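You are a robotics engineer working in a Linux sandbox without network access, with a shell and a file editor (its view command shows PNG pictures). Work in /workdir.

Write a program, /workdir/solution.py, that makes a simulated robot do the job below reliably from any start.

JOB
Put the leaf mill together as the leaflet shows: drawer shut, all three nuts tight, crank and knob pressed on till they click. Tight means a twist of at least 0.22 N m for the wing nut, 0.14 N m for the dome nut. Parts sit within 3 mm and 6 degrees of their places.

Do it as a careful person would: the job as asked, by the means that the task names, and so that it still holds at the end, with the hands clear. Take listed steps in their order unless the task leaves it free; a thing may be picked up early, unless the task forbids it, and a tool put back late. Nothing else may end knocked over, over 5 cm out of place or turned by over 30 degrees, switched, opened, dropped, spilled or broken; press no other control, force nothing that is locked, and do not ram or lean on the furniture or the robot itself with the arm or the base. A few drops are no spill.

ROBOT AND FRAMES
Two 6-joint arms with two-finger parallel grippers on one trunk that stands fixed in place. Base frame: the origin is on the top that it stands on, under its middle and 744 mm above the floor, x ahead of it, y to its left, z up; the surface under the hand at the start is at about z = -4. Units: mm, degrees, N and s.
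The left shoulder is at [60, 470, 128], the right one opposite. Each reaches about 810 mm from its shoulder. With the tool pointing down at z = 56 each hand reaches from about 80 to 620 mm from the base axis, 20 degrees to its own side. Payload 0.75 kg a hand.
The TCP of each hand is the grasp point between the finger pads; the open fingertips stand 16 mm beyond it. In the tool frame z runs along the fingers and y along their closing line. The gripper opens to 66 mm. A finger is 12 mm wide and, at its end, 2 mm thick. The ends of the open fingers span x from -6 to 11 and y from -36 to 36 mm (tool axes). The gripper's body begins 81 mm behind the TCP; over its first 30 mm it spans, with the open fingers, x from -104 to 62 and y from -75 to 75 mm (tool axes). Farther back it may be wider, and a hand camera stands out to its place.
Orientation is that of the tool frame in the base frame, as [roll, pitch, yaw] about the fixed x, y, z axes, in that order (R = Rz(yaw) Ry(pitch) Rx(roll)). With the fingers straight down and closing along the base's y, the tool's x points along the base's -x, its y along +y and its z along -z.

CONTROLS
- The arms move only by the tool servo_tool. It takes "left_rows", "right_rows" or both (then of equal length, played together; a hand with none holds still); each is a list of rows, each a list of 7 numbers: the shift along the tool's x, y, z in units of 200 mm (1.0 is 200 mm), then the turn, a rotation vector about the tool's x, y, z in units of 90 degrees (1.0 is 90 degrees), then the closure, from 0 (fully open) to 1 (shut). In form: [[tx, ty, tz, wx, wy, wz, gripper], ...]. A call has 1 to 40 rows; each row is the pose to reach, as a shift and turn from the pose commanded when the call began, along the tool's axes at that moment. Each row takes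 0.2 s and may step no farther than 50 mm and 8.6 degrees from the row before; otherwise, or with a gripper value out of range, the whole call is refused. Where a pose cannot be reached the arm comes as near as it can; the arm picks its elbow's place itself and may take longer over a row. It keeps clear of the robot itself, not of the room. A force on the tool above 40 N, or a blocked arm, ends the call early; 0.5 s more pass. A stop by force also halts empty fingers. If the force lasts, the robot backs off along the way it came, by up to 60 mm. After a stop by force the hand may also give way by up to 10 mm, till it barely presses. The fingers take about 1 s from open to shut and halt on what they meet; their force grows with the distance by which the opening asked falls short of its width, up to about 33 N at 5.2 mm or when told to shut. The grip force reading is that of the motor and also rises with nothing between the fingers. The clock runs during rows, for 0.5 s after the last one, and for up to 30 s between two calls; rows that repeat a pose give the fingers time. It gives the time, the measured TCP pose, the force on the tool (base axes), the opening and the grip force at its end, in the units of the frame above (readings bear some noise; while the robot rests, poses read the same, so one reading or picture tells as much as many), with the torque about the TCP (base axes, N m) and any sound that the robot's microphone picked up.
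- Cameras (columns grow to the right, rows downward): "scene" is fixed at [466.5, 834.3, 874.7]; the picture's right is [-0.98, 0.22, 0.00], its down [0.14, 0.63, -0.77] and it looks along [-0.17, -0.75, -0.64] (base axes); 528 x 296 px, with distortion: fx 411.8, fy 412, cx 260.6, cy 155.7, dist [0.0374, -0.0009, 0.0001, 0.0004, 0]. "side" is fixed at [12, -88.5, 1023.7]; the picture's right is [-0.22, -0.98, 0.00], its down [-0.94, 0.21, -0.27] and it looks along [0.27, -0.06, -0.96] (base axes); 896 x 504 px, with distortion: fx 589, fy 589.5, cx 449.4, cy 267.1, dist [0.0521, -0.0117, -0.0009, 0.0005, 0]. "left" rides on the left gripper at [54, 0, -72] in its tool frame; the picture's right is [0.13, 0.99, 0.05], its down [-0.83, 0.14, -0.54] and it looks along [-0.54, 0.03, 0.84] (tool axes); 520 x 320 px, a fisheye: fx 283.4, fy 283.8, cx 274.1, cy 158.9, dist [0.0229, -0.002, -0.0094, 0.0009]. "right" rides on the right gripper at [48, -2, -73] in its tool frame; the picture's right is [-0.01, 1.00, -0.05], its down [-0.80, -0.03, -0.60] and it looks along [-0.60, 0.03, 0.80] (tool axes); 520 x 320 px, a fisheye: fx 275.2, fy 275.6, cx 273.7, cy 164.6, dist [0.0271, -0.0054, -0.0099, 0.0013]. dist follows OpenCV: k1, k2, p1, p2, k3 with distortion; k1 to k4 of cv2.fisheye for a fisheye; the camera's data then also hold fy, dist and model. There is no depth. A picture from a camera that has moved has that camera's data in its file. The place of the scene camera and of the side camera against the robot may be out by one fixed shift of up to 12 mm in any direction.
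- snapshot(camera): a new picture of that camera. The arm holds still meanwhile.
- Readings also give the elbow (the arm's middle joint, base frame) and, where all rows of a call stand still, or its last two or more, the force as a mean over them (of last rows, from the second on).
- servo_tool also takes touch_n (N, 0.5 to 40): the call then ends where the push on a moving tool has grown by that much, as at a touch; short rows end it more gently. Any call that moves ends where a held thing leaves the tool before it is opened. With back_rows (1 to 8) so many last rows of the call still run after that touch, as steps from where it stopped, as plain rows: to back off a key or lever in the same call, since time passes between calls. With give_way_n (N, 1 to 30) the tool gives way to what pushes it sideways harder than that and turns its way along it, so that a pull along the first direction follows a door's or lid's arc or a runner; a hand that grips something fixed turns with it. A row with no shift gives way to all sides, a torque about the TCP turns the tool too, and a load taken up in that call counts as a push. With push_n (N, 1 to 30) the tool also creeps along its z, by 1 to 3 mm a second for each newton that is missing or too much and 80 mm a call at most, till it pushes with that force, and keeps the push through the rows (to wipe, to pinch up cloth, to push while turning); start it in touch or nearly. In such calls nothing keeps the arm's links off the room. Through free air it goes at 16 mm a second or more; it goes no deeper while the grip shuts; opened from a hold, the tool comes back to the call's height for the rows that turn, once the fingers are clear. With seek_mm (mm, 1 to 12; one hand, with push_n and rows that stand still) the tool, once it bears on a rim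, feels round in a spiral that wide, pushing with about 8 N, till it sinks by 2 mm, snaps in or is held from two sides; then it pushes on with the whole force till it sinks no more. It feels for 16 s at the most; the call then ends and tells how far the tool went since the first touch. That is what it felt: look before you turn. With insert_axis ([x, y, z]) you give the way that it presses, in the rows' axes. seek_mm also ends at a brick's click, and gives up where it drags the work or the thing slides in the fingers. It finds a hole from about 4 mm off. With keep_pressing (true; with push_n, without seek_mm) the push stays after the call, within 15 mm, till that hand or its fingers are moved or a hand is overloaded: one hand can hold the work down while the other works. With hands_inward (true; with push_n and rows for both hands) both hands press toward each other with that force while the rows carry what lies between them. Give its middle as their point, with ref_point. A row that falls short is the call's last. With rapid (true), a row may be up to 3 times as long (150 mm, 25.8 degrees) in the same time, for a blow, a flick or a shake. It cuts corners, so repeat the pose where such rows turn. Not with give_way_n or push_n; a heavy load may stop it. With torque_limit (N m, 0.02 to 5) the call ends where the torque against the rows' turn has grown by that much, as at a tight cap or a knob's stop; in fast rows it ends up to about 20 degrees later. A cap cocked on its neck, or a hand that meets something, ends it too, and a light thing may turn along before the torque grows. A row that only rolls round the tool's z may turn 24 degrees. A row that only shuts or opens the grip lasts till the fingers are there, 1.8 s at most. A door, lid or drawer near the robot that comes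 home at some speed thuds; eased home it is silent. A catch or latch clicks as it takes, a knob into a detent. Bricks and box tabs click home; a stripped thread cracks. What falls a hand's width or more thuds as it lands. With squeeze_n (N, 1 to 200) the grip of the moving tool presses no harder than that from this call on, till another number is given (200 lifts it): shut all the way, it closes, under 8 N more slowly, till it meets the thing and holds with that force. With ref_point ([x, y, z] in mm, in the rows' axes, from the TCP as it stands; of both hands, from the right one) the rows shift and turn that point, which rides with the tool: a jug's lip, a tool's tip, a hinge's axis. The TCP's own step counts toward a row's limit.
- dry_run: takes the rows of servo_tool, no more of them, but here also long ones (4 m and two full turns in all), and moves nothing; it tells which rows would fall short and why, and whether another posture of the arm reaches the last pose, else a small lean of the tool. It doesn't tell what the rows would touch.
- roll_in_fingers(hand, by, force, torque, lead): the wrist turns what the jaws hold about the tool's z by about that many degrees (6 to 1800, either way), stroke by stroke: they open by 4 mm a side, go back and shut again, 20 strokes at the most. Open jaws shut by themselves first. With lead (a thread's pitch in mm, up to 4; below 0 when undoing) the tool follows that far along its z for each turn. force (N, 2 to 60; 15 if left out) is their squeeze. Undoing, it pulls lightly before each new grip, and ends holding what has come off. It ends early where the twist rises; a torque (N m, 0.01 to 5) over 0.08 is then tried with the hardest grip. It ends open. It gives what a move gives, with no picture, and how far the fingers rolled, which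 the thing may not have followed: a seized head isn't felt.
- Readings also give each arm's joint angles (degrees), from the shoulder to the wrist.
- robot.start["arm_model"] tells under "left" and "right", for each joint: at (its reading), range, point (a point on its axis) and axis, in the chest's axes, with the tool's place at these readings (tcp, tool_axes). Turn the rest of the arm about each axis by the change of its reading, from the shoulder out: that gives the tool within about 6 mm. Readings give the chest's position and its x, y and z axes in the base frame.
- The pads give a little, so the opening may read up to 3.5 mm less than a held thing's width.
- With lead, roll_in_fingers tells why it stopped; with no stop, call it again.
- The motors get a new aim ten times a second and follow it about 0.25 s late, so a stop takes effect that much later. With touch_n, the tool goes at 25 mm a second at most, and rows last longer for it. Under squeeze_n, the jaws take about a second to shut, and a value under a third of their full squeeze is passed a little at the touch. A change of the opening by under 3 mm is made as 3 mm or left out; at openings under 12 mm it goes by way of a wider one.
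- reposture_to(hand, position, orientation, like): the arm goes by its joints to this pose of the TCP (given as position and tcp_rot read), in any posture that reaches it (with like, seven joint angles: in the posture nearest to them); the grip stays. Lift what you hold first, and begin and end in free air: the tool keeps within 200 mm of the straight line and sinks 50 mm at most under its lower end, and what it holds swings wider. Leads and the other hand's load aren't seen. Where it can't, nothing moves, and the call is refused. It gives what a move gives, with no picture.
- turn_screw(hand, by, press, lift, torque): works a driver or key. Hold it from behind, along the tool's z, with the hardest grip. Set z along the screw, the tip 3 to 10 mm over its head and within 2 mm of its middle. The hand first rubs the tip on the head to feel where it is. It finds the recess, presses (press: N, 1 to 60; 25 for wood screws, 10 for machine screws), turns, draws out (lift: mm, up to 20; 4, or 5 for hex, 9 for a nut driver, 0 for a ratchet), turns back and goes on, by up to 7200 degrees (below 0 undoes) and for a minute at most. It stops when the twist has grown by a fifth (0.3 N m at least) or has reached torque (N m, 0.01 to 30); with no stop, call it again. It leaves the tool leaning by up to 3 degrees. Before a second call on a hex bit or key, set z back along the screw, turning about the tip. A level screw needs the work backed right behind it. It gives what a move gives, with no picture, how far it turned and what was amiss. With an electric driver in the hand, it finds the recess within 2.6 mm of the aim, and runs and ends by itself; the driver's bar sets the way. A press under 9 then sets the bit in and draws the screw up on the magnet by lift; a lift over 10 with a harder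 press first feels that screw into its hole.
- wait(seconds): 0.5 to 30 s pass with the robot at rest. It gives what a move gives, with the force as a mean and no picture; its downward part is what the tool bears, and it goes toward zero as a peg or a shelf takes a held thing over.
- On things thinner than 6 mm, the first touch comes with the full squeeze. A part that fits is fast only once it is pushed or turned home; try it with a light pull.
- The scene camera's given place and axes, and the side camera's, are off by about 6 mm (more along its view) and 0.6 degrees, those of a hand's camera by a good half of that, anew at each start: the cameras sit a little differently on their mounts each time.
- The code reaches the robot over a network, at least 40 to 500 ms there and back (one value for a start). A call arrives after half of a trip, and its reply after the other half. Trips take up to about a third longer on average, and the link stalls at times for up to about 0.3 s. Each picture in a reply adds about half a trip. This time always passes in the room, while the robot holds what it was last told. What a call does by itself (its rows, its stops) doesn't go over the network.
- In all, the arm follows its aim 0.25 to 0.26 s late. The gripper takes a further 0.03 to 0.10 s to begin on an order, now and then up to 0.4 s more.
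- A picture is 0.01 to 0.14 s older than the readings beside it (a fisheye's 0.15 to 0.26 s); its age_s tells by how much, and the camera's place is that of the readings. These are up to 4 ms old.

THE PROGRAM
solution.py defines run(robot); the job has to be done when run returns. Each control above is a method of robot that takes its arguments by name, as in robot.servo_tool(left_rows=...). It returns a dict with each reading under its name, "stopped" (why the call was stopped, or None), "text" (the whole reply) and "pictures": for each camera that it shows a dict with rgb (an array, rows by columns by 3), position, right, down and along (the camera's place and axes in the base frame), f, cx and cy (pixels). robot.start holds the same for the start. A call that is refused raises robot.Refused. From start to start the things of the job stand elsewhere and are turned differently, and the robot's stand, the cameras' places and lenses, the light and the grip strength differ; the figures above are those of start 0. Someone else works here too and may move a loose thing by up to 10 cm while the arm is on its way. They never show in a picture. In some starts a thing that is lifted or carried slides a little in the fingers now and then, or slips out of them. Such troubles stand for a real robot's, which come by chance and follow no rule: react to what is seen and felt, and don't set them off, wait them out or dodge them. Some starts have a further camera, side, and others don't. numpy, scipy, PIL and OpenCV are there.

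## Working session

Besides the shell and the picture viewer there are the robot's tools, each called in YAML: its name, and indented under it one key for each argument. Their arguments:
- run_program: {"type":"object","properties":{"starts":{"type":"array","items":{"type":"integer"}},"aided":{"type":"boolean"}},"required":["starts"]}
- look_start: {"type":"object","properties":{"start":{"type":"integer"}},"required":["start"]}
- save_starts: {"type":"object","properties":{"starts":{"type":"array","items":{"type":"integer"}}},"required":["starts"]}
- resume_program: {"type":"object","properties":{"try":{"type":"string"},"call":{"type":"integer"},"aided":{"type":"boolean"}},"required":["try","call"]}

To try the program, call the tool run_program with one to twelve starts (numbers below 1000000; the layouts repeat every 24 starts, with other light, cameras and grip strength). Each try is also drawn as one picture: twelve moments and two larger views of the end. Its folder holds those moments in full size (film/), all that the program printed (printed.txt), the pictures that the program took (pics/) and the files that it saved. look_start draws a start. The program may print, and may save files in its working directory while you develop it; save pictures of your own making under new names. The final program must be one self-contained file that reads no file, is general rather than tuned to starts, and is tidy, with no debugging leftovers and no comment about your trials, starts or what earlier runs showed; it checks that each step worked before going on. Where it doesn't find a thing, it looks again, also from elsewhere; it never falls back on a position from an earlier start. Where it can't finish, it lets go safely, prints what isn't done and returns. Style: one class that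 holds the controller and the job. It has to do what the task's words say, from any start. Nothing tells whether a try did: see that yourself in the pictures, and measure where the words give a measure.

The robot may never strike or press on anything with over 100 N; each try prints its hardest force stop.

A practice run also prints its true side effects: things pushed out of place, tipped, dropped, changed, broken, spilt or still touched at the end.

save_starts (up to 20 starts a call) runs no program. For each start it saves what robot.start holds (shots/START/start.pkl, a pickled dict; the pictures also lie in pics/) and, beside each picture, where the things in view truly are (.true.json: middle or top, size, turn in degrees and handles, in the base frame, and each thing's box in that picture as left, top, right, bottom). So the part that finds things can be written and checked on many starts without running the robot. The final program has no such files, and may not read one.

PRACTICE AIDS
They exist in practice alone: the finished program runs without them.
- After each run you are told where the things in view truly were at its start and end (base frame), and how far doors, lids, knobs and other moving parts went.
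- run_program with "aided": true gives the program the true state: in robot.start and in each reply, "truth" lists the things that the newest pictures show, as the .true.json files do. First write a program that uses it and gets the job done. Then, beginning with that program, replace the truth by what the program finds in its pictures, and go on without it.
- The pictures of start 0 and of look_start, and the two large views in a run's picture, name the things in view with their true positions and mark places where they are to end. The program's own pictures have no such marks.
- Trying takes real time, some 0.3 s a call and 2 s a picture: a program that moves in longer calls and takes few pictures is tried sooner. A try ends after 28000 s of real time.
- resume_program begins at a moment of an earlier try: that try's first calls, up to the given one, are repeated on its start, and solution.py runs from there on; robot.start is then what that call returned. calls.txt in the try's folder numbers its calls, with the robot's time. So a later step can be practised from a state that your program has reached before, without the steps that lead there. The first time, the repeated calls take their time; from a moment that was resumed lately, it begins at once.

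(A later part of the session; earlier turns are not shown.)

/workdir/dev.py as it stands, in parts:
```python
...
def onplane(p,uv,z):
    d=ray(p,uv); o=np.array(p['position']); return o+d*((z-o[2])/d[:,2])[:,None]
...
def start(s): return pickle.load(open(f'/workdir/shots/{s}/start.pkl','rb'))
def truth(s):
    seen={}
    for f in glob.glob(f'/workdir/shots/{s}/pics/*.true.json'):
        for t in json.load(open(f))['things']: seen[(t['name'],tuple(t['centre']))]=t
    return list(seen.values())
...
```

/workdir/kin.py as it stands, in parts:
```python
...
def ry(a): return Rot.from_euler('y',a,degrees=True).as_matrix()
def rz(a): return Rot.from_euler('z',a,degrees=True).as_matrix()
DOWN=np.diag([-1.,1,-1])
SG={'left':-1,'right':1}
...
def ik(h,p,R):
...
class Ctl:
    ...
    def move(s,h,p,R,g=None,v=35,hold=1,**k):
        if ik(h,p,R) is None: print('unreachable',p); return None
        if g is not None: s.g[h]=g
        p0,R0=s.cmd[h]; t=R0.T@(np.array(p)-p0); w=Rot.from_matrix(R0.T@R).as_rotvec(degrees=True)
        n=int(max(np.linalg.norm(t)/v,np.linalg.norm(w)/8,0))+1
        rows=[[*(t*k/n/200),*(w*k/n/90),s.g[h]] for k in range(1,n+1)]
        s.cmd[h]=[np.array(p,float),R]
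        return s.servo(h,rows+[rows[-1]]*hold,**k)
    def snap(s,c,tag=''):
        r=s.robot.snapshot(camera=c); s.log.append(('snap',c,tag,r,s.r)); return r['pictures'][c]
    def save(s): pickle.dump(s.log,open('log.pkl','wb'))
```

```bash
mkdir -p /workdir/src && cd /workdir && cat > src/a_geom.py <<'EOF'
"""Puts the leaf mill together as its leaflet shows."""
from types import SimpleNamespace

import cv2
import numpy as np
from scipy.optimize import linear_sum_assignment
from scipy.spatial.transform import Rotation

# ---------------------------------------------------------------- poses

EX, EY, EZ = np.eye(3)


def turn(vector):
    """Rotation matrix of a rotation vector in degrees (or of many)."""
    return Rotation.from_rotvec(np.array(vector, float), degrees=True).as_matrix()


def turn_of(matrix):
    return Rotation.from_matrix(matrix).as_rotvec(degrees=True)


def pose(place=(0, 0, 0), axes=np.eye(3)):
    result = np.eye(4)
    result[:3, :3], result[:3, 3] = axes, place
    return result


def upright(place, yaw=0.0):
    return pose(place, turn(EZ * yaw))


def shifted(frame, by):
    return pose(frame[:3, 3] + by, frame[:3, :3])


def inverse(frame):
    return pose(-frame[:3, 3] @ frame[:3, :3], frame[:3, :3].T)


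def apply(frame, points):
    return np.asarray(points, float) @ frame[:3, :3].T + frame[:3, 3]


def unit(vectors):
    return vectors / (np.linalg.norm(vectors, axis=-1, keepdims=True) + 1e-12)


def length(vector):
    return float(np.linalg.norm(vector))


def heading(vector):
    return float(np.degrees(np.arctan2(vector[1], vector[0])))


def wrapped(angle, period=360.0):
    return (angle + period / 2) % period - period / 2


def hand_axes(yaw, lean=0.0):
    """Fingers down, the camera looking towards yaw, the fingertips swung forward by lean."""
    return turn(EZ * yaw) @ turn(EY * (180.0 - lean))


# ---------------------------------------------------------------- arms

SIDES = {"right": 1, "left": -1}
UPPER_ARM, FOREARM, HAND_LENGTH = np.array([59.55, 0.0, 300.0]), 300.0, 199.7
JOINT_AXES = (EZ, EY, EY, EZ, EY, EZ)
JOINT_RANGE = np.array([[-172, -100, 5, -172, -102, -172], [172, 68, 175, 172, 123, 172]])

# Spread of an arm's unknown errors: a turn and a shift at each joint and at the camera,
# the sag of each joint under the arm's weight, and the camera's focal length in percent.
ERROR_SPREAD = np.array([
    .2, .2, 1.5, 1, 1, 1, .1, .5, .1, .3, .3, .3, .1, .7, .1, .5, .5, .5,
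    .1, .1, 2.5, .5, .5, .5, .1, 2.5, .1, .3, .3, .3, .1, .1, 2.5, .3, .3, .3,
    .4, .4, .4, 3, 3, 3, .01, .05, .1, .3, .5, .1, .2])


def shoulder(hand):
    return np.array([60.0, -470.0 * SIDES[hand], 128.0])


def tool_poses(hand, joints, errors):
    """Tool poses (n, 4, 4) at joint readings (n, 6), for an arm with these errors."""
    links = (shoulder(hand), 0 * EZ, UPPER_ARM, FOREARM * EZ, 0 * EZ, 0 * EZ)
    sag = np.zeros_like(joints)
    for _ in range(2 if errors.any() else 1):
        place, axes, chain = np.zeros((len(joints), 3)), np.eye(3), []
        for i, error in enumerate(errors[:36].reshape(6, 6)):
            place = place + axes @ (links[i] + error[3:])
            axes = axes @ turn(error[:3]) @ turn(np.outer(joints[:, i] + sag[:, i], JOINT_AXES[i]))
            chain.append((place, axes @ JOINT_AXES[i]))
        masses = (((chain[2][0] + place) / 2, 3), (place + axes @ [-12, 0, 80], 6))
        sag = errors[42:48] * np.transpose([
            sum(np.cross(mass - at, axis)[:, 2] * 0.008 for mass, last in masses if i < last)
            for i, (at, axis) in enumerate(chain)])
    result = np.tile(np.eye(4), (len(joints), 1, 1))
    result[:, :3, :3], result[:, :3, 3] = axes, place + axes[:, :, 2] * HAND_LENGTH
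    return result


def read_pose(hand, joints):
    return tool_poses(hand, np.array([joints], float), 0 * ERROR_SPREAD)[0]


def joints_at(hand, frame):
    """Joint angles at which the tool reads as frame; NaN beyond the arm's length."""
    wrist = frame[:3, 3] - frame[:3, 2] * HAND_LENGTH - shoulder(hand)
    span, upper = length(wrist), length(UPPER_ARM)
    if span > upper + FOREARM - 4:
        return np.full(6, np.nan)
    crook = np.arctan2(UPPER_ARM[0], UPPER_ARM[2])
    lift = np.degrees(np.arctan2(length(wrist[:2]), wrist[2]) - crook
                      - np.arccos((upper ** 2 + span ** 2 - FOREARM ** 2) / (2 * upper * span)))
    elbow = 180 + np.degrees(crook - np.arccos((upper ** 2 + FOREARM ** 2 - span ** 2) / (2 * upper * FOREARM)))
    rest = (turn(EZ * heading(wrist)) @ turn(EY * (lift + elbow))).T @ frame[:3, :3]
    return np.array([heading(wrist), lift, elbow, heading(rest[:, 2]),
                     np.degrees(np.arccos(np.clip(rest[2, 2], -1, 1))), heading([-rest[2, 0], rest[2, 1]])])


# ---------------------------------------------------------------- cameras

def project(view, points):
    """Pixels of points of the room in a hand camera's fisheye picture."""
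    local = (points - view.pose[:3, 3]) @ view.pose[:3, :3]
    off = np.hypot(local[..., 0], local[..., 1]) + 1e-9
    angle = np.arctan2(off, local[..., 2])
    k, square = view.dist, angle * angle
    bent = angle * (1 + square * (k[0] + square * (k[1] + square * (k[2] + square * k[3]))))
    return local[..., :2] * (np.where(angle < 1.3, bent, 9.0) / off)[..., None] * view.focal + view.middle


def sample(image, pixels, how=cv2.INTER_LINEAR):
    """The image's values at pixels (rows, columns, 2); zero outside."""
    return cv2.remap(image, np.ascontiguousarray(pixels, np.float32), None, how)


def table_grid(low, high, step, height):
    x, y = np.meshgrid(np.arange(low[0], high[0], step), np.arange(low[1], high[1], step))
    return np.dstack([x, y, np.full(x.shape, height)])


def masked_blur(image, mask, sigma):
    weight = cv2.GaussianBlur(mask, (0, 0), sigma) + 1e-6
    if image.ndim == 3:
        mask, weight = mask[..., None], weight[..., None]
    return cv2.GaussianBlur(image * mask, (0, 0), sigma) / weight


def disc(radius):
    return cv2.getStructuringElement(cv2.MORPH_ELLIPSE, (2 * radius + 1,) * 2)
EOF
cat > src/b_calib.py <<'EOF'


# ---------------------------------------------------------------- calibration on the table's grain

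def grain_map(view, grid):
    """The wood grain of the bare table as seen from above, and where it is seen."""
    pixels = project(view, grid)
    colour = sample(cv2.GaussianBlur(view.tone, (0, 0), 0.6), pixels)
    offset = grid - view.pose[:3, 3]
    seen = (sample(view.clear, pixels, cv2.INTER_NEAREST) > 0) & (
        np.hypot(offset[..., 0], offset[..., 1]) < -1.3 * offset[..., 2])
    if seen.any():
        odd = cv2.medianBlur(colour, 5) - np.median(colour[seen][::7], axis=0)
        seen &= (np.abs(odd[..., 1]) < 0.4) & (np.abs(odd[..., 0] - odd[..., 2]) < 0.25) & (
            np.abs(odd[..., 0] - odd[..., 1]) < 0.15)
    mask = cv2.erode(seen.astype(np.float32), disc(2))
    grey = colour @ np.float32([0.3, 0.5, 0.2])
    grain = masked_blur(grey, mask, 1) - masked_blur(grey, mask, 4)
    return mask * grain / np.sqrt(masked_blur(grain * grain, mask, 4) + 1e-5), mask


def grain_matches(views, height, reach):
    """Spots of the table seen in two views: the views' numbers and the rays in each camera."""
    step, half, gap = 1.25, 14, 16
    grid = table_grid((-40, -640), (580, 480), step, height)
    maps = [grain_map(view, grid) for view in views]
    edge = half + reach
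    inner = np.pad(np.ones(np.subtract(grid.shape[:2], 2 * edge), bool), edge)
    usable = [((cv2.blur(mask, (2 * half + 1,) * 2) > 0.97) & inner)[::gap, ::gap] for _, mask in maps]
    pairs, rays, random = [], [], np.random.default_rng(0)
    for i, j in zip(*np.triu_indices(len(views), 1)):
        for y, x in random.permutation(np.argwhere(usable[i] & usable[j]) * gap)[:20 if reach > 10 else 50]:
            fit = cv2.matchTemplate(maps[j][0][y - edge:y + edge + 1, x - edge:x + edge + 1],
                                    maps[i][0][y - half:y + half + 1, x - half:x + half + 1], cv2.TM_CCOEFF_NORMED)
            _, best, _, (u, v) = cv2.minMaxLoc(fit)
            if best < 0.55 or min(u, v) == 0 or max(u, v) == 2 * reach:
                continue
            near = fit[v - 1:v + 2, u - 1:u + 2]
            skew = (near[0, 2] + near[2, 0] - near[0, 0] - near[2, 2]) / 4
            bend = np.array([[2 * best - near[1, 0] - near[1, 2], skew], [skew, 2 * best - near[0, 1] - near[2, 1]]])
            if np.linalg.eigvalsh(bend)[0] < 0.03:
                continue
            slip = np.linalg.solve(bend, [near[1, 2] - near[1, 0], near[2, 1] - near[0, 1]]) / 2 + [u - reach, v - reach]
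            spots = grid[y, x], grid[y, x] + [*slip * step, 0]
            pairs.append((i, j))
            rays.append([(spot - views[k].pose[:3, 3]) @ views[k].pose[:3, :3] for k, spot in zip((i, j), spots)])
    return np.array(pairs), unit(np.array(rays))


def camera_poses(arm, joints, errors):
    return tool_poses(arm.name, joints, errors) @ arm.mount @ pose(errors[39:42], turn(errors[36:39]))


def place_view(view):
    """Sets a view's pose and lens from its arm's calibration."""
    view.pose = camera_poses(view.arm, view.joints[None], view.arm.errors)[0]
    view.focal = view.arm.focal * (1 + view.arm.errors[48] / 100)


def calibrate(arms, views, height, rounds):
    """Fits the arms' errors and the table's height so that all views agree on the grain.

    Returns the height and the median disagreement in mm.
    """
    size = len(ERROR_SPREAD)
    stiffness = np.append(np.tile(ERROR_SPREAD, len(arms)), 1e3) ** -2
    own = [[i for i, view in enumerate(views) if view.arm is arm] for arm in arms]
    joints = np.array([view.joints for view in views])
    for reach, tolerances in rounds:
        pairs, rays = grain_matches(views, height, reach)
        first = np.concatenate([arm.errors for arm in arms] + [[height]])
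        values = first.copy()
        outward = np.cross(np.cross(EZ, rays), rays)
        outward = unit(outward) * np.arccos(rays[..., 2:]) / 100

        def gaps(values):
            frames, zoom = np.empty((len(views), 4, 4)), np.empty(len(views))
            for k, arm in enumerate(arms):
                frames[own[k]] = camera_poses(arm, joints[own[k]], values[k * size:(k + 1) * size])
                zoom[own[k]] = (values - first)[k * size + 48]
            along = np.einsum("mkij,mkj->mki", frames[pairs, :3, :3], rays - outward * zoom[pairs, None])
            origin = frames[pairs, :3, 3]
            depth = (values[-1] - origin[..., 2:]) / along[..., 2:]
            spots = origin + along * depth
            return (spots[:, 0, :2] - spots[:, 1, :2]) * 600 / depth.sum(1)

        for count, tolerance in enumerate(np.repeat(tolerances, 4)):
            gap = gaps(values)
            if count % 12 == 0:
                slope = np.transpose([(gaps(values + d) - gap).ravel() / 1e-3 for d in np.eye(len(values)) * 1e-3])
            weight = np.repeat((1 + (gap ** 2).sum(1) / (2 * tolerance) ** 2) ** -2, 2) / max(1, tolerance) ** 2
            values = values - np.linalg.solve(slope.T * weight @ slope + np.diag(stiffness),
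                                              slope.T @ (weight * gap.ravel()) + stiffness * values)
        height = values[-1]
        for k, arm in enumerate(arms):
            arm.errors = values[k * size:(k + 1) * size]
        for view in views:
            place_view(view)
    return height, float(np.median(np.linalg.norm(gaps(values), axis=1)))
EOF
cat > lib.py <<'EOF'
import glob as _g, pickle, json, time, os, sys
for _f in sorted(_g.glob('/workdir/src/[a-y]_*.py')): exec(compile(open(_f).read(),_f,'exec'))
np.set_printoptions(precision=2,suppress=True,linewidth=220)
def rpose(r,h): return pose(r[h+'_position'],Rotation.from_euler('xyz',r[h+'_tcp_rot'],degrees=True).as_matrix())
def cpose(p): return pose(p['position'],Rotation.from_matrix(np.transpose([p['right'],p['down'],p['along']])).as_matrix())
def old_views(run,arms=None):
    L=[x for x in pickle.load(open(run+'/log.pkl','rb')) if x[0]=='snap']; V=[]; arms=arms or {}
    for h in SIDES:
        l=[x for x in L if x[1]==h]
        if not l: continue
        M=np.mean([inverse(rpose(x[4],h))@cpose(x[3]['pictures'][h]) for x in l],0);M[:3,:3]=Rotation.from_matrix(M[:3,:3]).as_matrix()
        p=l[0][3]['pictures'][h]
        arms.setdefault(h,SimpleNamespace(name=h,mount=M,errors=0*ERROR_SPREAD,focal=np.array([p['f'],p['fy']])))
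        g=np.array([x[3]['pictures'][h]['rgb'][...,1] for x in l]); m=cv2.erode((np.percentile(g,70,axis=0)>85).astype(np.uint8),disc(4))
        for x in l:
            p=x[3]['pictures'][h]
            v=SimpleNamespace(arm=arms[h],joints=joints_at(h,rpose(x[4],h)),rgb=p['rgb'],tone=np.log(p['rgb'].astype(np.float32)+10),clear=m,dist=p['dist'],middle=np.array([p['cx'],p['cy']]),opening=x[4][h+'_opening'],truth=x[3].get('truth'),tag=x[2])
            place_view(v);V.append(v)
    return arms,V
def ray(v,uv):
    n=cv2.fisheye.undistortPoints(np.asarray(uv,float).reshape(-1,1,2),np.array([[v.focal[0],0,v.middle[0]],[0,v.focal[1],v.middle[1]],[0,0,1]]),np.array(v.dist,float)).reshape(-1,2)
    return unit(np.c_[n,np.ones(len(n))]@v.pose[:3,:3].T)
def sheet(ims,n,path,scale=1):
    h=max(i.shape[0] for i in ims);w=max(i.shape[1] for i in ims)
    ims=[cv2.copyMakeBorder(np.ascontiguousarray(i),0,h-i.shape[0],0,w-i.shape[1],0) for i in ims]
    while len(ims)%n: ims.append(np.zeros_like(ims[0]))
    o=np.vstack([np.hstack(ims[i:i+n]) for i in range(0,len(ims),n)])
    if scale!=1:o=cv2.resize(o,None,fx=scale,fy=scale,interpolation=cv2.INTER_CUBIC if scale>1 else cv2.INTER_AREA)
    cv2.imwrite(path,o[...,::-1] if o.ndim==3 else o)
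EOF
cat > t_cal.py <<'EOF'
from lib import *
RD=((22,(10,6,4,2,2,1)),(6,(2,1,.5)),(3,(.5,.4,.3)))
for s in range(4):
    arms,V=old_views(f'runs/005_start{s}'); A=list(arms.values())
    t=time.process_time();z,e=calibrate(A,V,-5.,RD);print(s,z,V[0].truth[0]['foot_top_z'][0],e,time.process_time()-t)
    for a in A: print(a.errors[:18],'\n',a.errors[18:36],'\n',a.errors[36:])
    pickle.dump((arms,z),open(f'tmp/cal{s}.pkl','wb'))
    T0=[tool_poses(v.arm.name,v.joints[None],v.arm.errors)[0] for v in V]
    for a in A:a.errors=0*a.errors
    for v in V:place_view(v)
    t=time.process_time();z,e=calibrate(A,V[:16]+V[50:62],-5.,RD);print('  few',z,e,time.process_time()-t)
    T1=[tool_poses(v.arm.name,v.joints[None],v.arm.errors)[0] for v in V]
    d=np.array([np.r_[a[:3,3]-b[:3,3],turn_of(a[:3,:3]@b[:3,:3].T)] for a,b in zip(T0,T1)]);print('  ',d[:50].mean(0),d[:50].std(0),d[50:].mean(0),d[50:].std(0))
EOF
OPENBLAS_NUM_THREADS=1 python3 t_cal.py
```

```text
0 -4.13042105886049 -4.0 0.40904182732664457 42.812753316
[-0.05 -0.03  0.6  -0.05 -1.17 -0.62  0.02 -0.11  0.   -0.39 -0.06 -0.06  0.02 -0.36 -0.    0.07 -0.17  0.26] 
 [ 0.02 -0.01  0.08  0.02 -0.17  0.01 -0.03  0.5   0.   -0.14  0.    0.    0.03  0.    2.44 -0.56  0.    0.01] 
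 [-0.31  0.08  0.02  6.02  1.49  4.17 -0.    0.01  0.11 -0.08 -0.22  0.    0.06]
[-0.05 -0.13  1.74  0.05  1.17  0.62 -0.06  0.08  0.01  0.18 -0.12  0.06  0.09  0.1   0.08 -0.19 -0.34 -0.98] 
 [ 0.22 -0.04 -3.2   0.23 -0.34 -0.14 -0.11  3.06 -0.01  0.48  0.12 -0.05  0.14  0.    2.5   0.2   0.12 -0.07] 
 [-0.33 -0.12 -0.04  1.72  1.75 -7.23 -0.   -0.    0.02 -0.13 -0.26  0.04 -0.16]
  few -4.924708770791209 0.3572297182477418 8.907408597
numpy/linalg/_linalg.py:2431: RuntimeWarning: invalid value encountered in det
  r = _umath_linalg.det(a, signature=signature)
Traceback (most recent call last):
  File "/workdir/t_cal.py", line 13, in <module>
    d=np.array([np.r_[a[:3,3]-b[:3,3],turn_of(a[:3,:3]@b[:3,:3].T)] for a,b in zip(T0,T1)]);print('  ',d[:50].mean(0),d[:50].std(0),d[50:].mean(0),d[50:].std(0))
                                      ~~~~~~~^^^^^^^^^^^^^^^^^^^^^
  File "/workdir/src/a_geom.py", line 20, in turn_of
    return Rotation.from_matrix(matrix).as_rotvec(degrees=True)
           ~~~~~~~~~~~~~~~~~~~~^^^^^^^^
  File "scipy/spatial/transform/_rotation.pyx", line 1159, in scipy.spatial.transform._rotation.Rotation.from_matrix
numpy.linalg.LinAlgError: SVD did not converge
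```

```bash
cd /workdir && sed -i 's/if span > upper + FOREARM - 4:/if span >= upper + FOREARM:/' src/a_geom.py && export OPENBLAS_NUM_THREADS=1 && python3 t_cal.py
cat > t_fin.py <<'EOF'
from lib import *
ims=[]
for s in range(4):
    arms,z=pickle.load(open(f'tmp/cal{s}.pkl','rb')); _,V=old_views(f'runs/005_start{s}',arms)
    for a in arms.values():
        W=[v for v in V if v.arm is a]; im=np.median([v.rgb for v in W],0).astype(np.float32); v=W[0]
        v.pose=a.mount@pose(a.errors[39:42],turn(a.errors[36:39]))
        for y in(-33,33):
            X,Zz=np.meshgrid(np.arange(-20,25,.125),np.arange(-30,22,.125))
            o=sample(im,project(v,np.dstack([X,X*0+y,Zz]))); o=(np.clip(o/140,0,1)**.7*255).astype(np.uint8)
            for x in(-6,0,6): o[:,int((x+20)*8)]=(255,0,0)
            for zz in(0,16): o[int((zz+30)*8)]=(255,0,0)
            ims.append(o)
sheet(ims,8,'tmp/a.png',.68)
EOF
python3 t_fin.py
```

```text
0 -4.250877613053896 -4.0 0.4127410547120193 44.462773207999994
[-0.05 -0.04  0.59 -0.05 -1.18 -0.67  0.02 -0.1   0.   -0.38 -0.05 -0.06  0.01 -0.38 -0.    0.07 -0.15  0.28] 
 [ 0.02 -0.01  0.08  0.02 -0.15  0.01 -0.03  0.51  0.   -0.14 -0.01  0.01  0.03  0.    2.44 -0.59 -0.01  0.01] 
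 [-0.31  0.08  0.02  6.02  1.44  4.22 -0.    0.01  0.11 -0.07 -0.21  0.    0.05]
[-0.06 -0.13  1.76  0.05  1.18  0.67 -0.05  0.19  0.01  0.03 -0.13  0.06  0.09  0.06  0.08 -0.17 -0.37 -0.99] 
 [ 0.23 -0.03 -3.21  0.17 -0.38 -0.18 -0.11  3.04 -0.01  0.44  0.11 -0.06  0.13  0.    2.5   0.34  0.11 -0.07] 
 [-0.32 -0.13 -0.04  1.78  1.68 -7.09 -0.   -0.01  0.01 -0.1  -0.21  0.04 -0.14]
  few -4.924708770791209 0.3572297182477418 9.239528067999998
   [ 0.46  0.2   0.47 -0.06 -0.04 -0.02] [0.18 0.16 0.15 0.02 0.04 0.01] [ 0.41  0.38 -1.03 -0.   -0.04 -0.01] [0.24 0.27 0.16 0.04 0.04 0.02]
1 -0.7675013309119949 -1.0 0.32009635752231347 41.053756427
[-0.01 -0.16  0.27 -0.03 -1.09  0.35 -0.1  -0.01  0.    0.48 -0.14  0.03  0.06  0.5  -0.07 -0.15 -0.38 -0.49] 
 [ 0.15  0.13  0.9  -0.6  -0.38 -0.15 -0.11  0.98  0.    0.85 -0.13 -0.06 -0.03  0.    1.79  0.54 -0.13 -0.02] 
 [ 0.13  0.08  0.17 -2.15 -1.17 -1.38 -0.    0.01 -0.03 -0.04 -0.18  0.1   0.  ]
[ 0.02  0.19  0.6   0.03  1.09 -0.35 -0.15 -0.26  0.   -0.21 -0.11 -0.03 -0.01  0.67  0.09 -0.18 -0.3  -0.32] 
 [ 0.02  0.03 -1.04 -0.09 -0.29  0.16 -0.01  3.43 -0.    0.27  0.27  0.06 -0.03  0.01 -1.64  0.36  0.27 -0.02] 
 [-0.11 -0.08 -0.11 -1.63  0.96  2.44  0.   -0.   -0.18 -0.27 -0.15 -0.02 -0.13]
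  few -1.5266664751314216 0.2514103112599518 8.520724176000002
   [-0.01  0.05  0.56 -0.01  0.03  0.01] [0.09 0.15 0.13 0.02 0.04 0.03] [-0.21 -0.08 -0.35  0.06 -0.07 -0.06] [0.21 0.12 0.15 0.06 0.05 0.02]
2 -8.644121198410724 -10.0 0.32777085284539387 44.04654283800001
[ 0.18 -0.13 -0.93  0.03 -0.17  0.78 -0.02 -0.14 -0.   -0.58 -0.04  0.07  0.02  0.14 -0.01 -0.15 -0.11 -0.54] 
 [ 0.   -0.01  2.48  0.06 -0.11  0.13 -0.    0.72  0.   -0.18  0.12  0.05  0.02  0.    1.43 -0.18  0.12  0.  ] 
 [-0.04 -0.02 -0.02  2.01 -4.27 -1.05  0.    0.02  0.05 -0.11 -0.1   0.11  0.12]
[ 0.06  0.22 -0.25 -0.03  0.17 -0.78 -0.08 -0.17 -0.   -0.63 -0.22 -0.07  0.08 -0.04 -0.02 -0.06 -0.61 -0.14] 
 [ 0.07  0.1   0.5  -0.5  -0.61  0.44 -0.04  0.51  0.    0.65  0.31  0.16  0.05 -0.    2.51  0.57  0.31 -0.08] 
 [-0.03 -0.25 -0.09  0.03  1.82 -5.66  0.    0.01 -0.07 -0.17 -0.36 -0.09  0.05]
  few -8.594489402482303 0.2716164053755462 8.907064650999985
   [-0.06 -0.09  0.14 -0.02  0.02 -0.06] [0.14 0.29 0.13 0.04 0.02 0.01] [ 0.49 -0.29 -1.61  0.03  0.02 -0.01] [0.2  0.17 0.26 0.02 0.03 0.02]
3 -7.070900805132656 -8.0 0.34972531437877236 45.354268950000005
[ 0.03 -0.6  -0.34  0.02 -0.22  0.85 -0.15  0.69 -0.   -0.35 -0.07  0.08  0.07  0.18  0.01  0.08 -0.2  -0.17] 
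 [ 0.05  0.04 -0.37 -0.16 -0.2   0.23 -0.02  0.65 -0.    0.58  0.1   0.08  0.06 -0.    2.25  0.06  0.1  -0.05] 
 [ 0.51 -0.39 -0.19 -0.17 -2.87 -6.51 -0.   -0.01 -0.05 -0.07 -0.1  -0.12  0.11]
[ 0.02  0.53 -0.35 -0.02  0.22 -0.85 -0.16 -0.34 -0.   -0.18 -0.08 -0.08  0.06 -0.63  0.08  0.03 -0.23  0.16] 
 [ 0.03  0.02 -0.69 -0.18 -0.23 -0.43 -0.   -1.39 -0.   -0.   -0.15 -0.15  0.05 -0.   -0.57  0.22 -0.15  0.02] 
 [ 0.3  -0.18 -0.08 -1.29  1.19  3.03  0.   -0.01  0.06 -0.32 -0.52  0.07 -0.08]
  few -8.196146460676172 0.2564947852085532 9.195931411000004
   [-0.02  0.24  0.09 -0.04 -0.03  0.01] [0.09 0.17 0.14 0.03 0.03 0.01] [-0.05 -0.39 -0.01  0.02 -0.08  0.05] [0.17 0.23 0.38 0.05 0.05 0.01]
```

View /workdir/tmp/a.png

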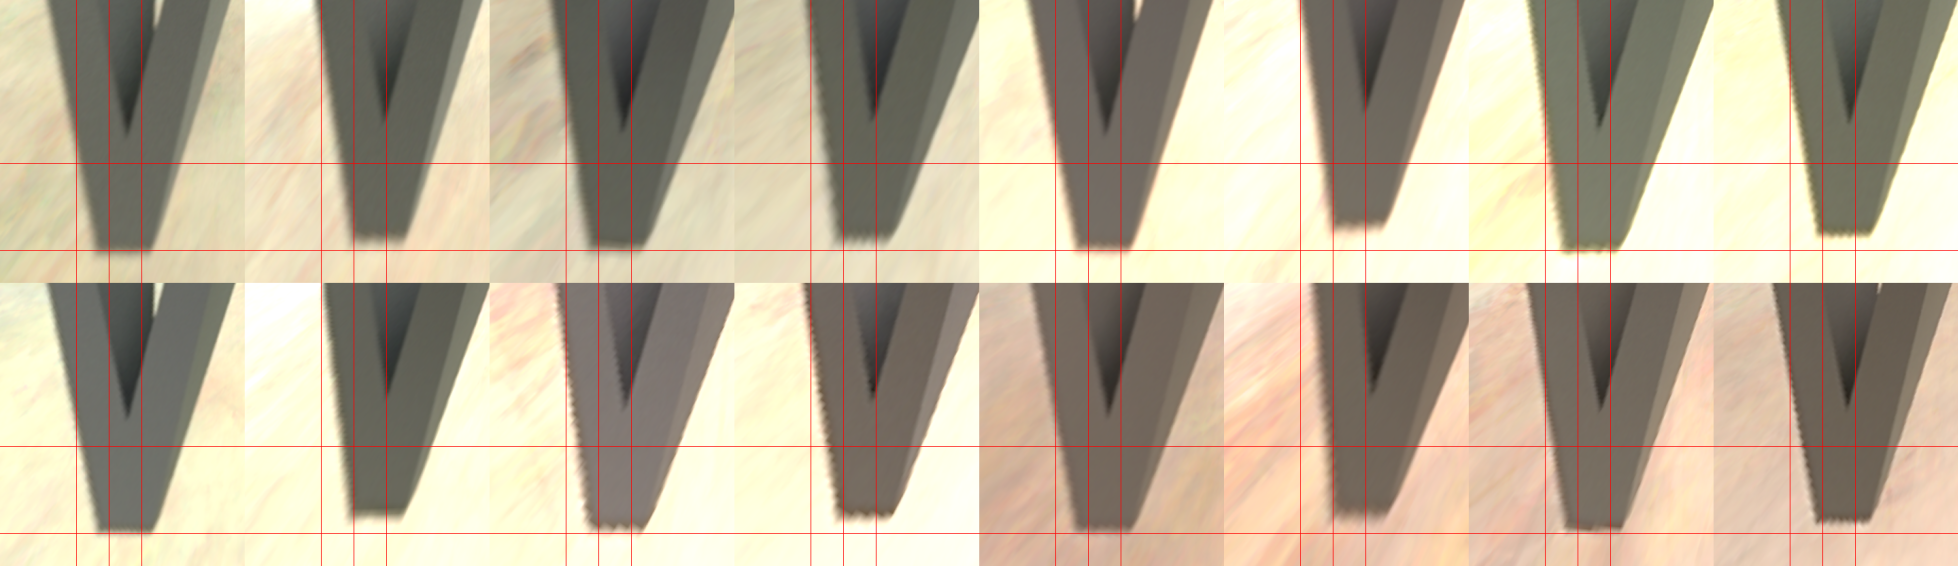

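```bash
cd /workdir
cat > solution.py <<'EOF'
import sys; sys.path.insert(0,'/workdir')
import os; os.environ['OPENBLAS_NUM_THREADS']='1'
from kin import *
import lib
def run(robot):
    sys.stdout=open('log.txt','w',buffering=1)
    c=Ctl(robot);h='right'
    s=0 if robot.start['left_position'][1]<100 else 1 if robot.start['left_position'][0]<350 else 3
    T={}
    for t in robot.start['truth']: T.setdefault(t['name'],[]).append(t)
    c.move('left',[300,400,280],DOWN)
    R=rz(30)@DOWN;p=np.array([330,-130,230.]);c.move(h,p,R,hold=3);out=[]
    for d in (.02,.3,2):
        for i in range(12):
            p=p-[0,0,d];c.move(h,p,R,hold=0);out.append((d,c.pose(h)[0]-p,lib.turn_of(c.pose(h)[1]@R.T)))
    pickle.dump(out,open('out.pkl','wb'))
    z=T['powder drawer'][0]['foot_top_z'][0]
    things=[(n,np.array(t['centre']),max(t['size'])) for n,l in T.items() for t in l]
    things+=[('knob',np.array({0:[505,-430,10],1:[262,-345,10]}[s]),30),('base',np.array({0:[350,-130,70],1:[312,-85,70]}[s]),100)]
    sp=np.array(T['spindle'][0]['centre'])
    things+=[('tip',sp+[0,0,55],30)]
    for h in('right','left'):
      for n,P,size in things:
        if (P[1]>10)!=(h=='left'): continue
        az=np.degrees(np.arctan2(P[1]+470*SG[h],P[0]-60))
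        for dy,lean in((0,-15),(-70,10),(70,10)) if n!='base' else ((0,-15),(-40,20),(-120,10),(60,10),(130,0)):
            R=rz(az+dy)@ry(-lean)@DOWN
            p=P-R@[-.5,0,.866]*(140+size*.5)-R@[50,0,-72]
            if n=='spindle' or ik(h,p,R) is None: continue
            if n!='tip' and np.linalg.norm((p-sp)[:2])<115: continue
            up=np.array([*p[:2],max(p[2],190)]); 
            if ik(h,up,R) is None: continue
            p0,R0=c.cmd[h];c.move(h,[*p0[:2],max(p0[2],190)],R0,hold=0)
            if np.linalg.norm(lib.turn_of(R0.T@R))>120: c.move(h,[330,-250*SG[h],220],rz(SG[h]*35)@DOWN,hold=0)
            c.move(h,up,R,hold=0)
            r=c.move(h,p,R,hold=2);c.snap(h,n)
            if np.linalg.norm(c.pose(h)[0]-p)>20: c.cmd[h]=list(c.pose(h))
      p0,R0=c.cmd[h];c.move(h,[*p0[:2],max(p0[2],190)],R0,hold=0)
      c.move(h,[300,-400*SG[h],280],DOWN)
    c.save()
EOF
python3 -c "
from dev import *
print(onplane(start(0)['pictures']['side'],[(576,131)],20),onplane(start(1)['pictures']['side'],[(667,243)],20),onplane(start(1)['pictures']['side'],[(544,198)],70))"
```

```text
[[ 498.81436514 -441.52018076   20.        ]] [[ 255.59516741 -351.13729545   20.        ]] [[298.28179068 -83.0765454   70.        ]]
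```

run_program:
  starts: [0,1]
  aided: true

```text
start 0: the program ran to its end; ended at 410 s after 255 calls; force stops 0; side effects: none; picture: runs/007_start0/film.png
truly, at the start (base frame, mm): powder drawer middle [238.0, 19.0, 18.0], turned -107.0 degrees; foot bearing middle [217.0, -342.0, 8.0], turned -85.0 degrees; spindle middle [562.0, -411.0, 71.0], turned -37.0 degrees; cone burr middle [330.0, -315.0, 9.0], turned -87.0 degrees; ring burr middle [299.0, -501.0, 10.0], turned -97.0 degrees; spacer middle [309.0, 192.0, 10.0], turned -84.0 degrees; spacer middle [304.0, 134.0, 10.0], turned -126.0 degrees; clamp plate middle [472.0, -94.0, 12.0], turned 67.0 degrees; copper hopper middle [429.0, 93.0, 24.0], turned -77.0 degrees; bearing bar middle [383.0, -300.0, 4.0], turned -106.0 degrees; flanged bush middle [188.0, -257.0, 3.0], turned -118.0 degrees; nylon collar middle [197.0, -169.0, 2.0], turned -99.0 degrees; wing nut middle [349.0, 131.0, 6.0], turned -80.0 degrees; wing nut middle [399.0, 193.0, 6.0], turned -73.0 degrees; crank middle [453.0, -365.0, 12.0], turned -118.0 degrees; dome nut middle [281.0, -381.0, 6.0], turned -93.0 degrees
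truly, at the end (base frame, mm): powder drawer middle [238.0, 19.0, 18.0], turned -107.0 degrees; foot bearing middle [217.0, -342.0, 8.0], turned -85.0 degrees; spindle middle [562.0, -411.0, 71.0], turned -37.0 degrees; cone burr middle [330.0, -315.0, 9.0], turned -87.0 degrees; ring burr middle [299.0, -501.0, 10.0], turned -97.0 degrees; spacer middle [309.0, 192.0, 10.0], turned -84.0 degrees; spacer middle [304.0, 134.0, 10.0], turned -126.0 degrees; clamp plate middle [472.0, -94.0, 12.0], turned 67.0 degrees; copper hopper middle [429.0, 93.0, 24.0], turned -77.0 degrees; bearing bar middle [383.0, -300.0, 4.0], turned -106.0 degrees; flanged bush middle [188.0, -257.0, 3.0], turned -118.0 degrees; nylon collar middle [197.0, -169.0, 2.0], turned -99.0 degrees; wing nut middle [349.0, 131.0, 6.0], turned -80.0 degrees; wing nut middle [399.0, 193.0, 6.0], turned -73.0 degrees; crank middle [453.0, -365.0, 12.0], turned -118.0 degrees; dome nut middle [281.0, -381.0, 6.0], turned -93.0 degrees

start 1: the program ran to its end; ended at 409 s after 269 calls; force stops 1, the hardest at 49 N; side effects: none; picture: runs/007_start1/film.png
truly, at the start (base frame, mm): powder drawer middle [151.0, 63.0, 21.0], turned -111.0 degrees; foot bearing middle [215.0, -62.0, 10.0], turned -82.0 degrees; spindle middle [488.0, -363.0, 75.0], turned 43.0 degrees; cone burr middle [121.0, -228.0, 11.0], turned -126.0 degrees; ring burr middle [186.0, -364.0, 12.0], turned -53.0 degrees; spacer middle [123.0, 204.0, 12.0], turned -63.0 degrees; spacer middle [223.0, 296.0, 12.0], turned -64.0 degrees; clamp plate middle [400.0, -21.0, 16.0], turned 90.0 degrees; copper hopper middle [412.0, 207.0, 27.0], turned -103.0 degrees; bearing bar middle [380.0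, -259.0, 6.0], turned -116.0 degrees; flanged bush middle [278.0, 206.0, 6.0], turned -118.0 degrees; nylon collar middle [265.0, -196.0, 5.0], turned -103.0 degrees; wing nut middle [193.0, -159.0, 9.0], turned 69.0 degrees; wing nut middle [425.0, 107.0, 9.0], turned -99.0 degrees; crank middle [441.0, -206.0, 14.0], turned -59.0 degrees; dome nut middle [221.0, -294.0, 9.0], turned -104.0 degrees
truly, at the end (base frame, mm): powder drawer middle [151.0, 63.0, 21.0], turned -111.0 degrees; foot bearing middle [215.0, -62.0, 10.0], turned -82.0 degrees; spindle middle [488.0, -363.0, 75.0], turned 43.0 degrees; cone burr middle [121.0, -228.0, 11.0], turned -126.0 degrees; ring burr middle [186.0, -364.0, 12.0], turned -53.0 degrees; spacer middle [123.0, 204.0, 12.0], turned -63.0 degrees; spacer middle [223.0, 296.0, 12.0], turned -64.0 degrees; clamp plate middle [400.0, -21.0, 16.0], turned 90.0 degrees; copper hopper middle [412.0, 207.0, 27.0], turned -103.0 degrees; bearing bar middle [380.0, -259.0, 6.0], turned -116.0 degrees; flanged bush middle [278.0, 206.0, 6.0], turned -118.0 degrees; nylon collar middle [265.0, -196.0, 5.0], turned -103.0 degrees; wing nut middle [193.0, -159.0, 9.0], turned 69.0 degrees; wing nut middle [425.0, 107.0, 9.0], turned -99.0 degrees; crank middle [441.0, -206.0, 14.0], turned -59.0 degrees; dome nut middle [221.0, -294.0, 9.0], turned -104.0 degrees
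```

```bash
cd /workdir && python3 -c "
from lib import *
for a,b in list(zip(*[pickle.load(open(f'runs/007_start{s}/out.pkl','rb')) for s in(0,1)])): print(a[0],a[1],a[2],b[1])
for s in(0,1):
    arms,z=pickle.load(open(f'tmp/cal{s}.pkl','rb')); _,V=old_views(f'runs/007_start{s}',arms)
    print([v.tag for v in V])
    sheet([v.rgb[60:220,190:350] for v in V if v.tag not in('base','powder drawer','clamp plate','copper hopper','bearing bar','crank')],6,f'tmp/{\"ab\"[s]}.png',2)
"
```

```text
0.02 [-1.3  -0.2  -1.48] [-0.61 -0.35  0.2 ] [-0.3  -3.1  -0.08]
0.02 [-1.3  -0.2  -1.46] [-0.61 -0.35  0.2 ] [-0.3  -3.1  -0.06]
0.02 [-1.3  -0.2  -1.44] [-0.61 -0.35  0.2 ] [-0.3  -3.1  -0.04]
0.02 [-1.3  -0.2  -1.42] [-0.61 -0.35  0.2 ] [-0.3  -3.1  -0.02]
0.02 [-1.3 -0.2 -1.4] [-0.61 -0.35  0.2 ] [-0.3 -3.1  0. ]
0.02 [-1.3  -0.2  -1.38] [-0.61 -0.35  0.2 ] [-0.3  -3.1   0.02]
0.02 [-1.3  -0.2  -1.36] [-0.61 -0.35  0.2 ] [-0.3  -3.1   0.04]
0.02 [-1.3  -0.2  -1.34] [-0.61 -0.35  0.2 ] [-0.3  -3.1   0.06]
0.02 [-1.3  -0.2  -1.32] [-0.61 -0.35  0.2 ] [-0.3  -3.1   0.08]
0.02 [-1.3 -0.2 -1.3] [-0.61 -0.35  0.2 ] [-0.3 -3.1  0.1]
0.02 [-1.3  -0.2  -1.28] [-0.61 -0.35  0.2 ] [-0.3  -3.1   0.12]
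0.02 [-1.3  -0.2  -1.26] [-0.61 -0.35  0.2 ] [-0.3  -3.1   0.14]
0.3 [-1.2   0.   -1.36] [-0.61 -0.35  0.2 ] [-0.3  -3.1   0.44]
0.3 [-1.2   0.   -1.06] [-0.61 -0.35  0.2 ] [-0.3  -3.1   0.74]
0.3 [-1.2   0.   -0.76] [-0.61 -0.35  0.2 ] [-0.5  -1.9   0.64]
0.3 [-1.2   0.   -0.46] [-0.61 -0.35  0.2 ] [-0.3  -1.7   0.94]
0.3 [-0.9  -0.2  -0.16] [-0.61 -0.35  0.2 ] [-0.3  -1.7   1.24]
0.3 [-0.9  -0.2   0.14] [-0.61 -0.35  0.2 ] [ 0.2  -1.1   1.44]
0.3 [-0.9  -0.2   0.44] [-0.61 -0.35  0.2 ] [ 0.2  -1.    1.74]
0.3 [0.   0.   0.64] [-0.42 -0.47  0.1 ] [ 0.2  -1.    2.04]
0.3 [0.1  0.2  0.84] [-0.42 -0.47  0.1 ] [ 0.4  -0.7   2.44]
0.3 [0.1  0.2  1.14] [-0.42 -0.47  0.1 ] [ 0.4  -0.7   2.74]
0.3 [0.   0.4  0.64] [-0.37 -0.56  0.1 ] [ 0.4  -0.7   3.04]
0.3 [0.   0.4  0.94] [-0.37 -0.56  0.1 ] [ 0.4  -0.7   3.34]
2 [0.3  0.4  1.64] [-0.37 -0.56  0.1 ] [ 0.5  -0.3   3.14]
2 [0.1  0.5  0.84] [-0.42 -0.47  0.1 ] [ 0.7  -0.4   2.44]
2 [ 0.1   0.2  -0.16] [-0.47 -0.39  0.2 ] [0.9  0.   3.24]
2 [-0.3   0.2  -0.76] [-0.56 -0.44  0.2 ] [0.8  0.1  3.44]
2 [-0.1   0.4  -0.56] [-0.56 -0.44  0.2 ] [1.2  0.1  3.14]
2 [ 0.    0.3  -0.96] [-0.56 -0.44  0.2 ] [1.   0.   3.04]
2 [ 0.2   0.4  -0.16] [-0.56 -0.44  0.2 ] [1.1  0.2  2.54]
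2 [ 0.1   0.3  -1.36] [-0.61 -0.35  0.2 ] [1.3  0.5  3.14]
2 [ 0.    0.3  -1.46] [-0.61 -0.35  0.2 ] [1.3  0.2  2.74]
2 [-0.1   0.4  -0.66] [-0.61 -0.35  0.2 ] [1.2  0.2  1.84]
2 [ 0.2   0.6  -0.36] [-0.56 -0.44  0.2 ] [1.2  0.5  2.24]
2 [0.3  0.6  0.34] [-0.47 -0.39  0.2 ] [1.4  0.6  2.64]
['foot bearing', 'foot bearing', 'foot bearing', 'cone burr', 'cone burr', 'cone burr', 'ring burr', 'ring burr', 'ring burr', 'clamp plate', 'clamp plate', 'bearing bar', 'bearing bar', 'bearing bar', 'flanged bush', 'flanged bush', 'flanged bush', 'nylon collar', 'nylon collar', 'nylon collar', 'crank', 'crank', 'dome nut', 'dome nut', 'dome nut', 'base', 'base', 'base', 'base', 'base', 'tip', 'tip', 'powder drawer', 'powder drawer', 'powder drawer', 'spacer', 'spacer', 'spacer', 'spacer', 'spacer', 'spacer', 'copper hopper', 'copper hopper', 'wing nut', 'wing nut', 'wing nut', 'wing nut', 'wing nut', 'wing nut']
['foot bearing', 'foot bearing', 'foot bearing', 'cone burr', 'cone burr', 'cone burr', 'ring burr', 'ring burr', 'ring burr', 'clamp plate', 'clamp plate', 'bearing bar', 'bearing bar', 'nylon collar', 'nylon collar', 'nylon collar', 'wing nut', 'wing nut', 'wing nut', 'crank', 'crank', 'dome nut', 'dome nut', 'dome nut', 'knob', 'knob', 'knob', 'base', 'base', 'base', 'base', 'base', 'tip', 'tip', 'tip', 'powder drawer', 'powder drawer', 'powder drawer', 'spacer', 'spacer', 'spacer', 'spacer', 'spacer', 'spacer', 'copper hopper', 'copper hopper', 'copper hopper', 'flanged bush', 'flanged bush', 'flanged bush', 'wing nut', 'wing nut']
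```

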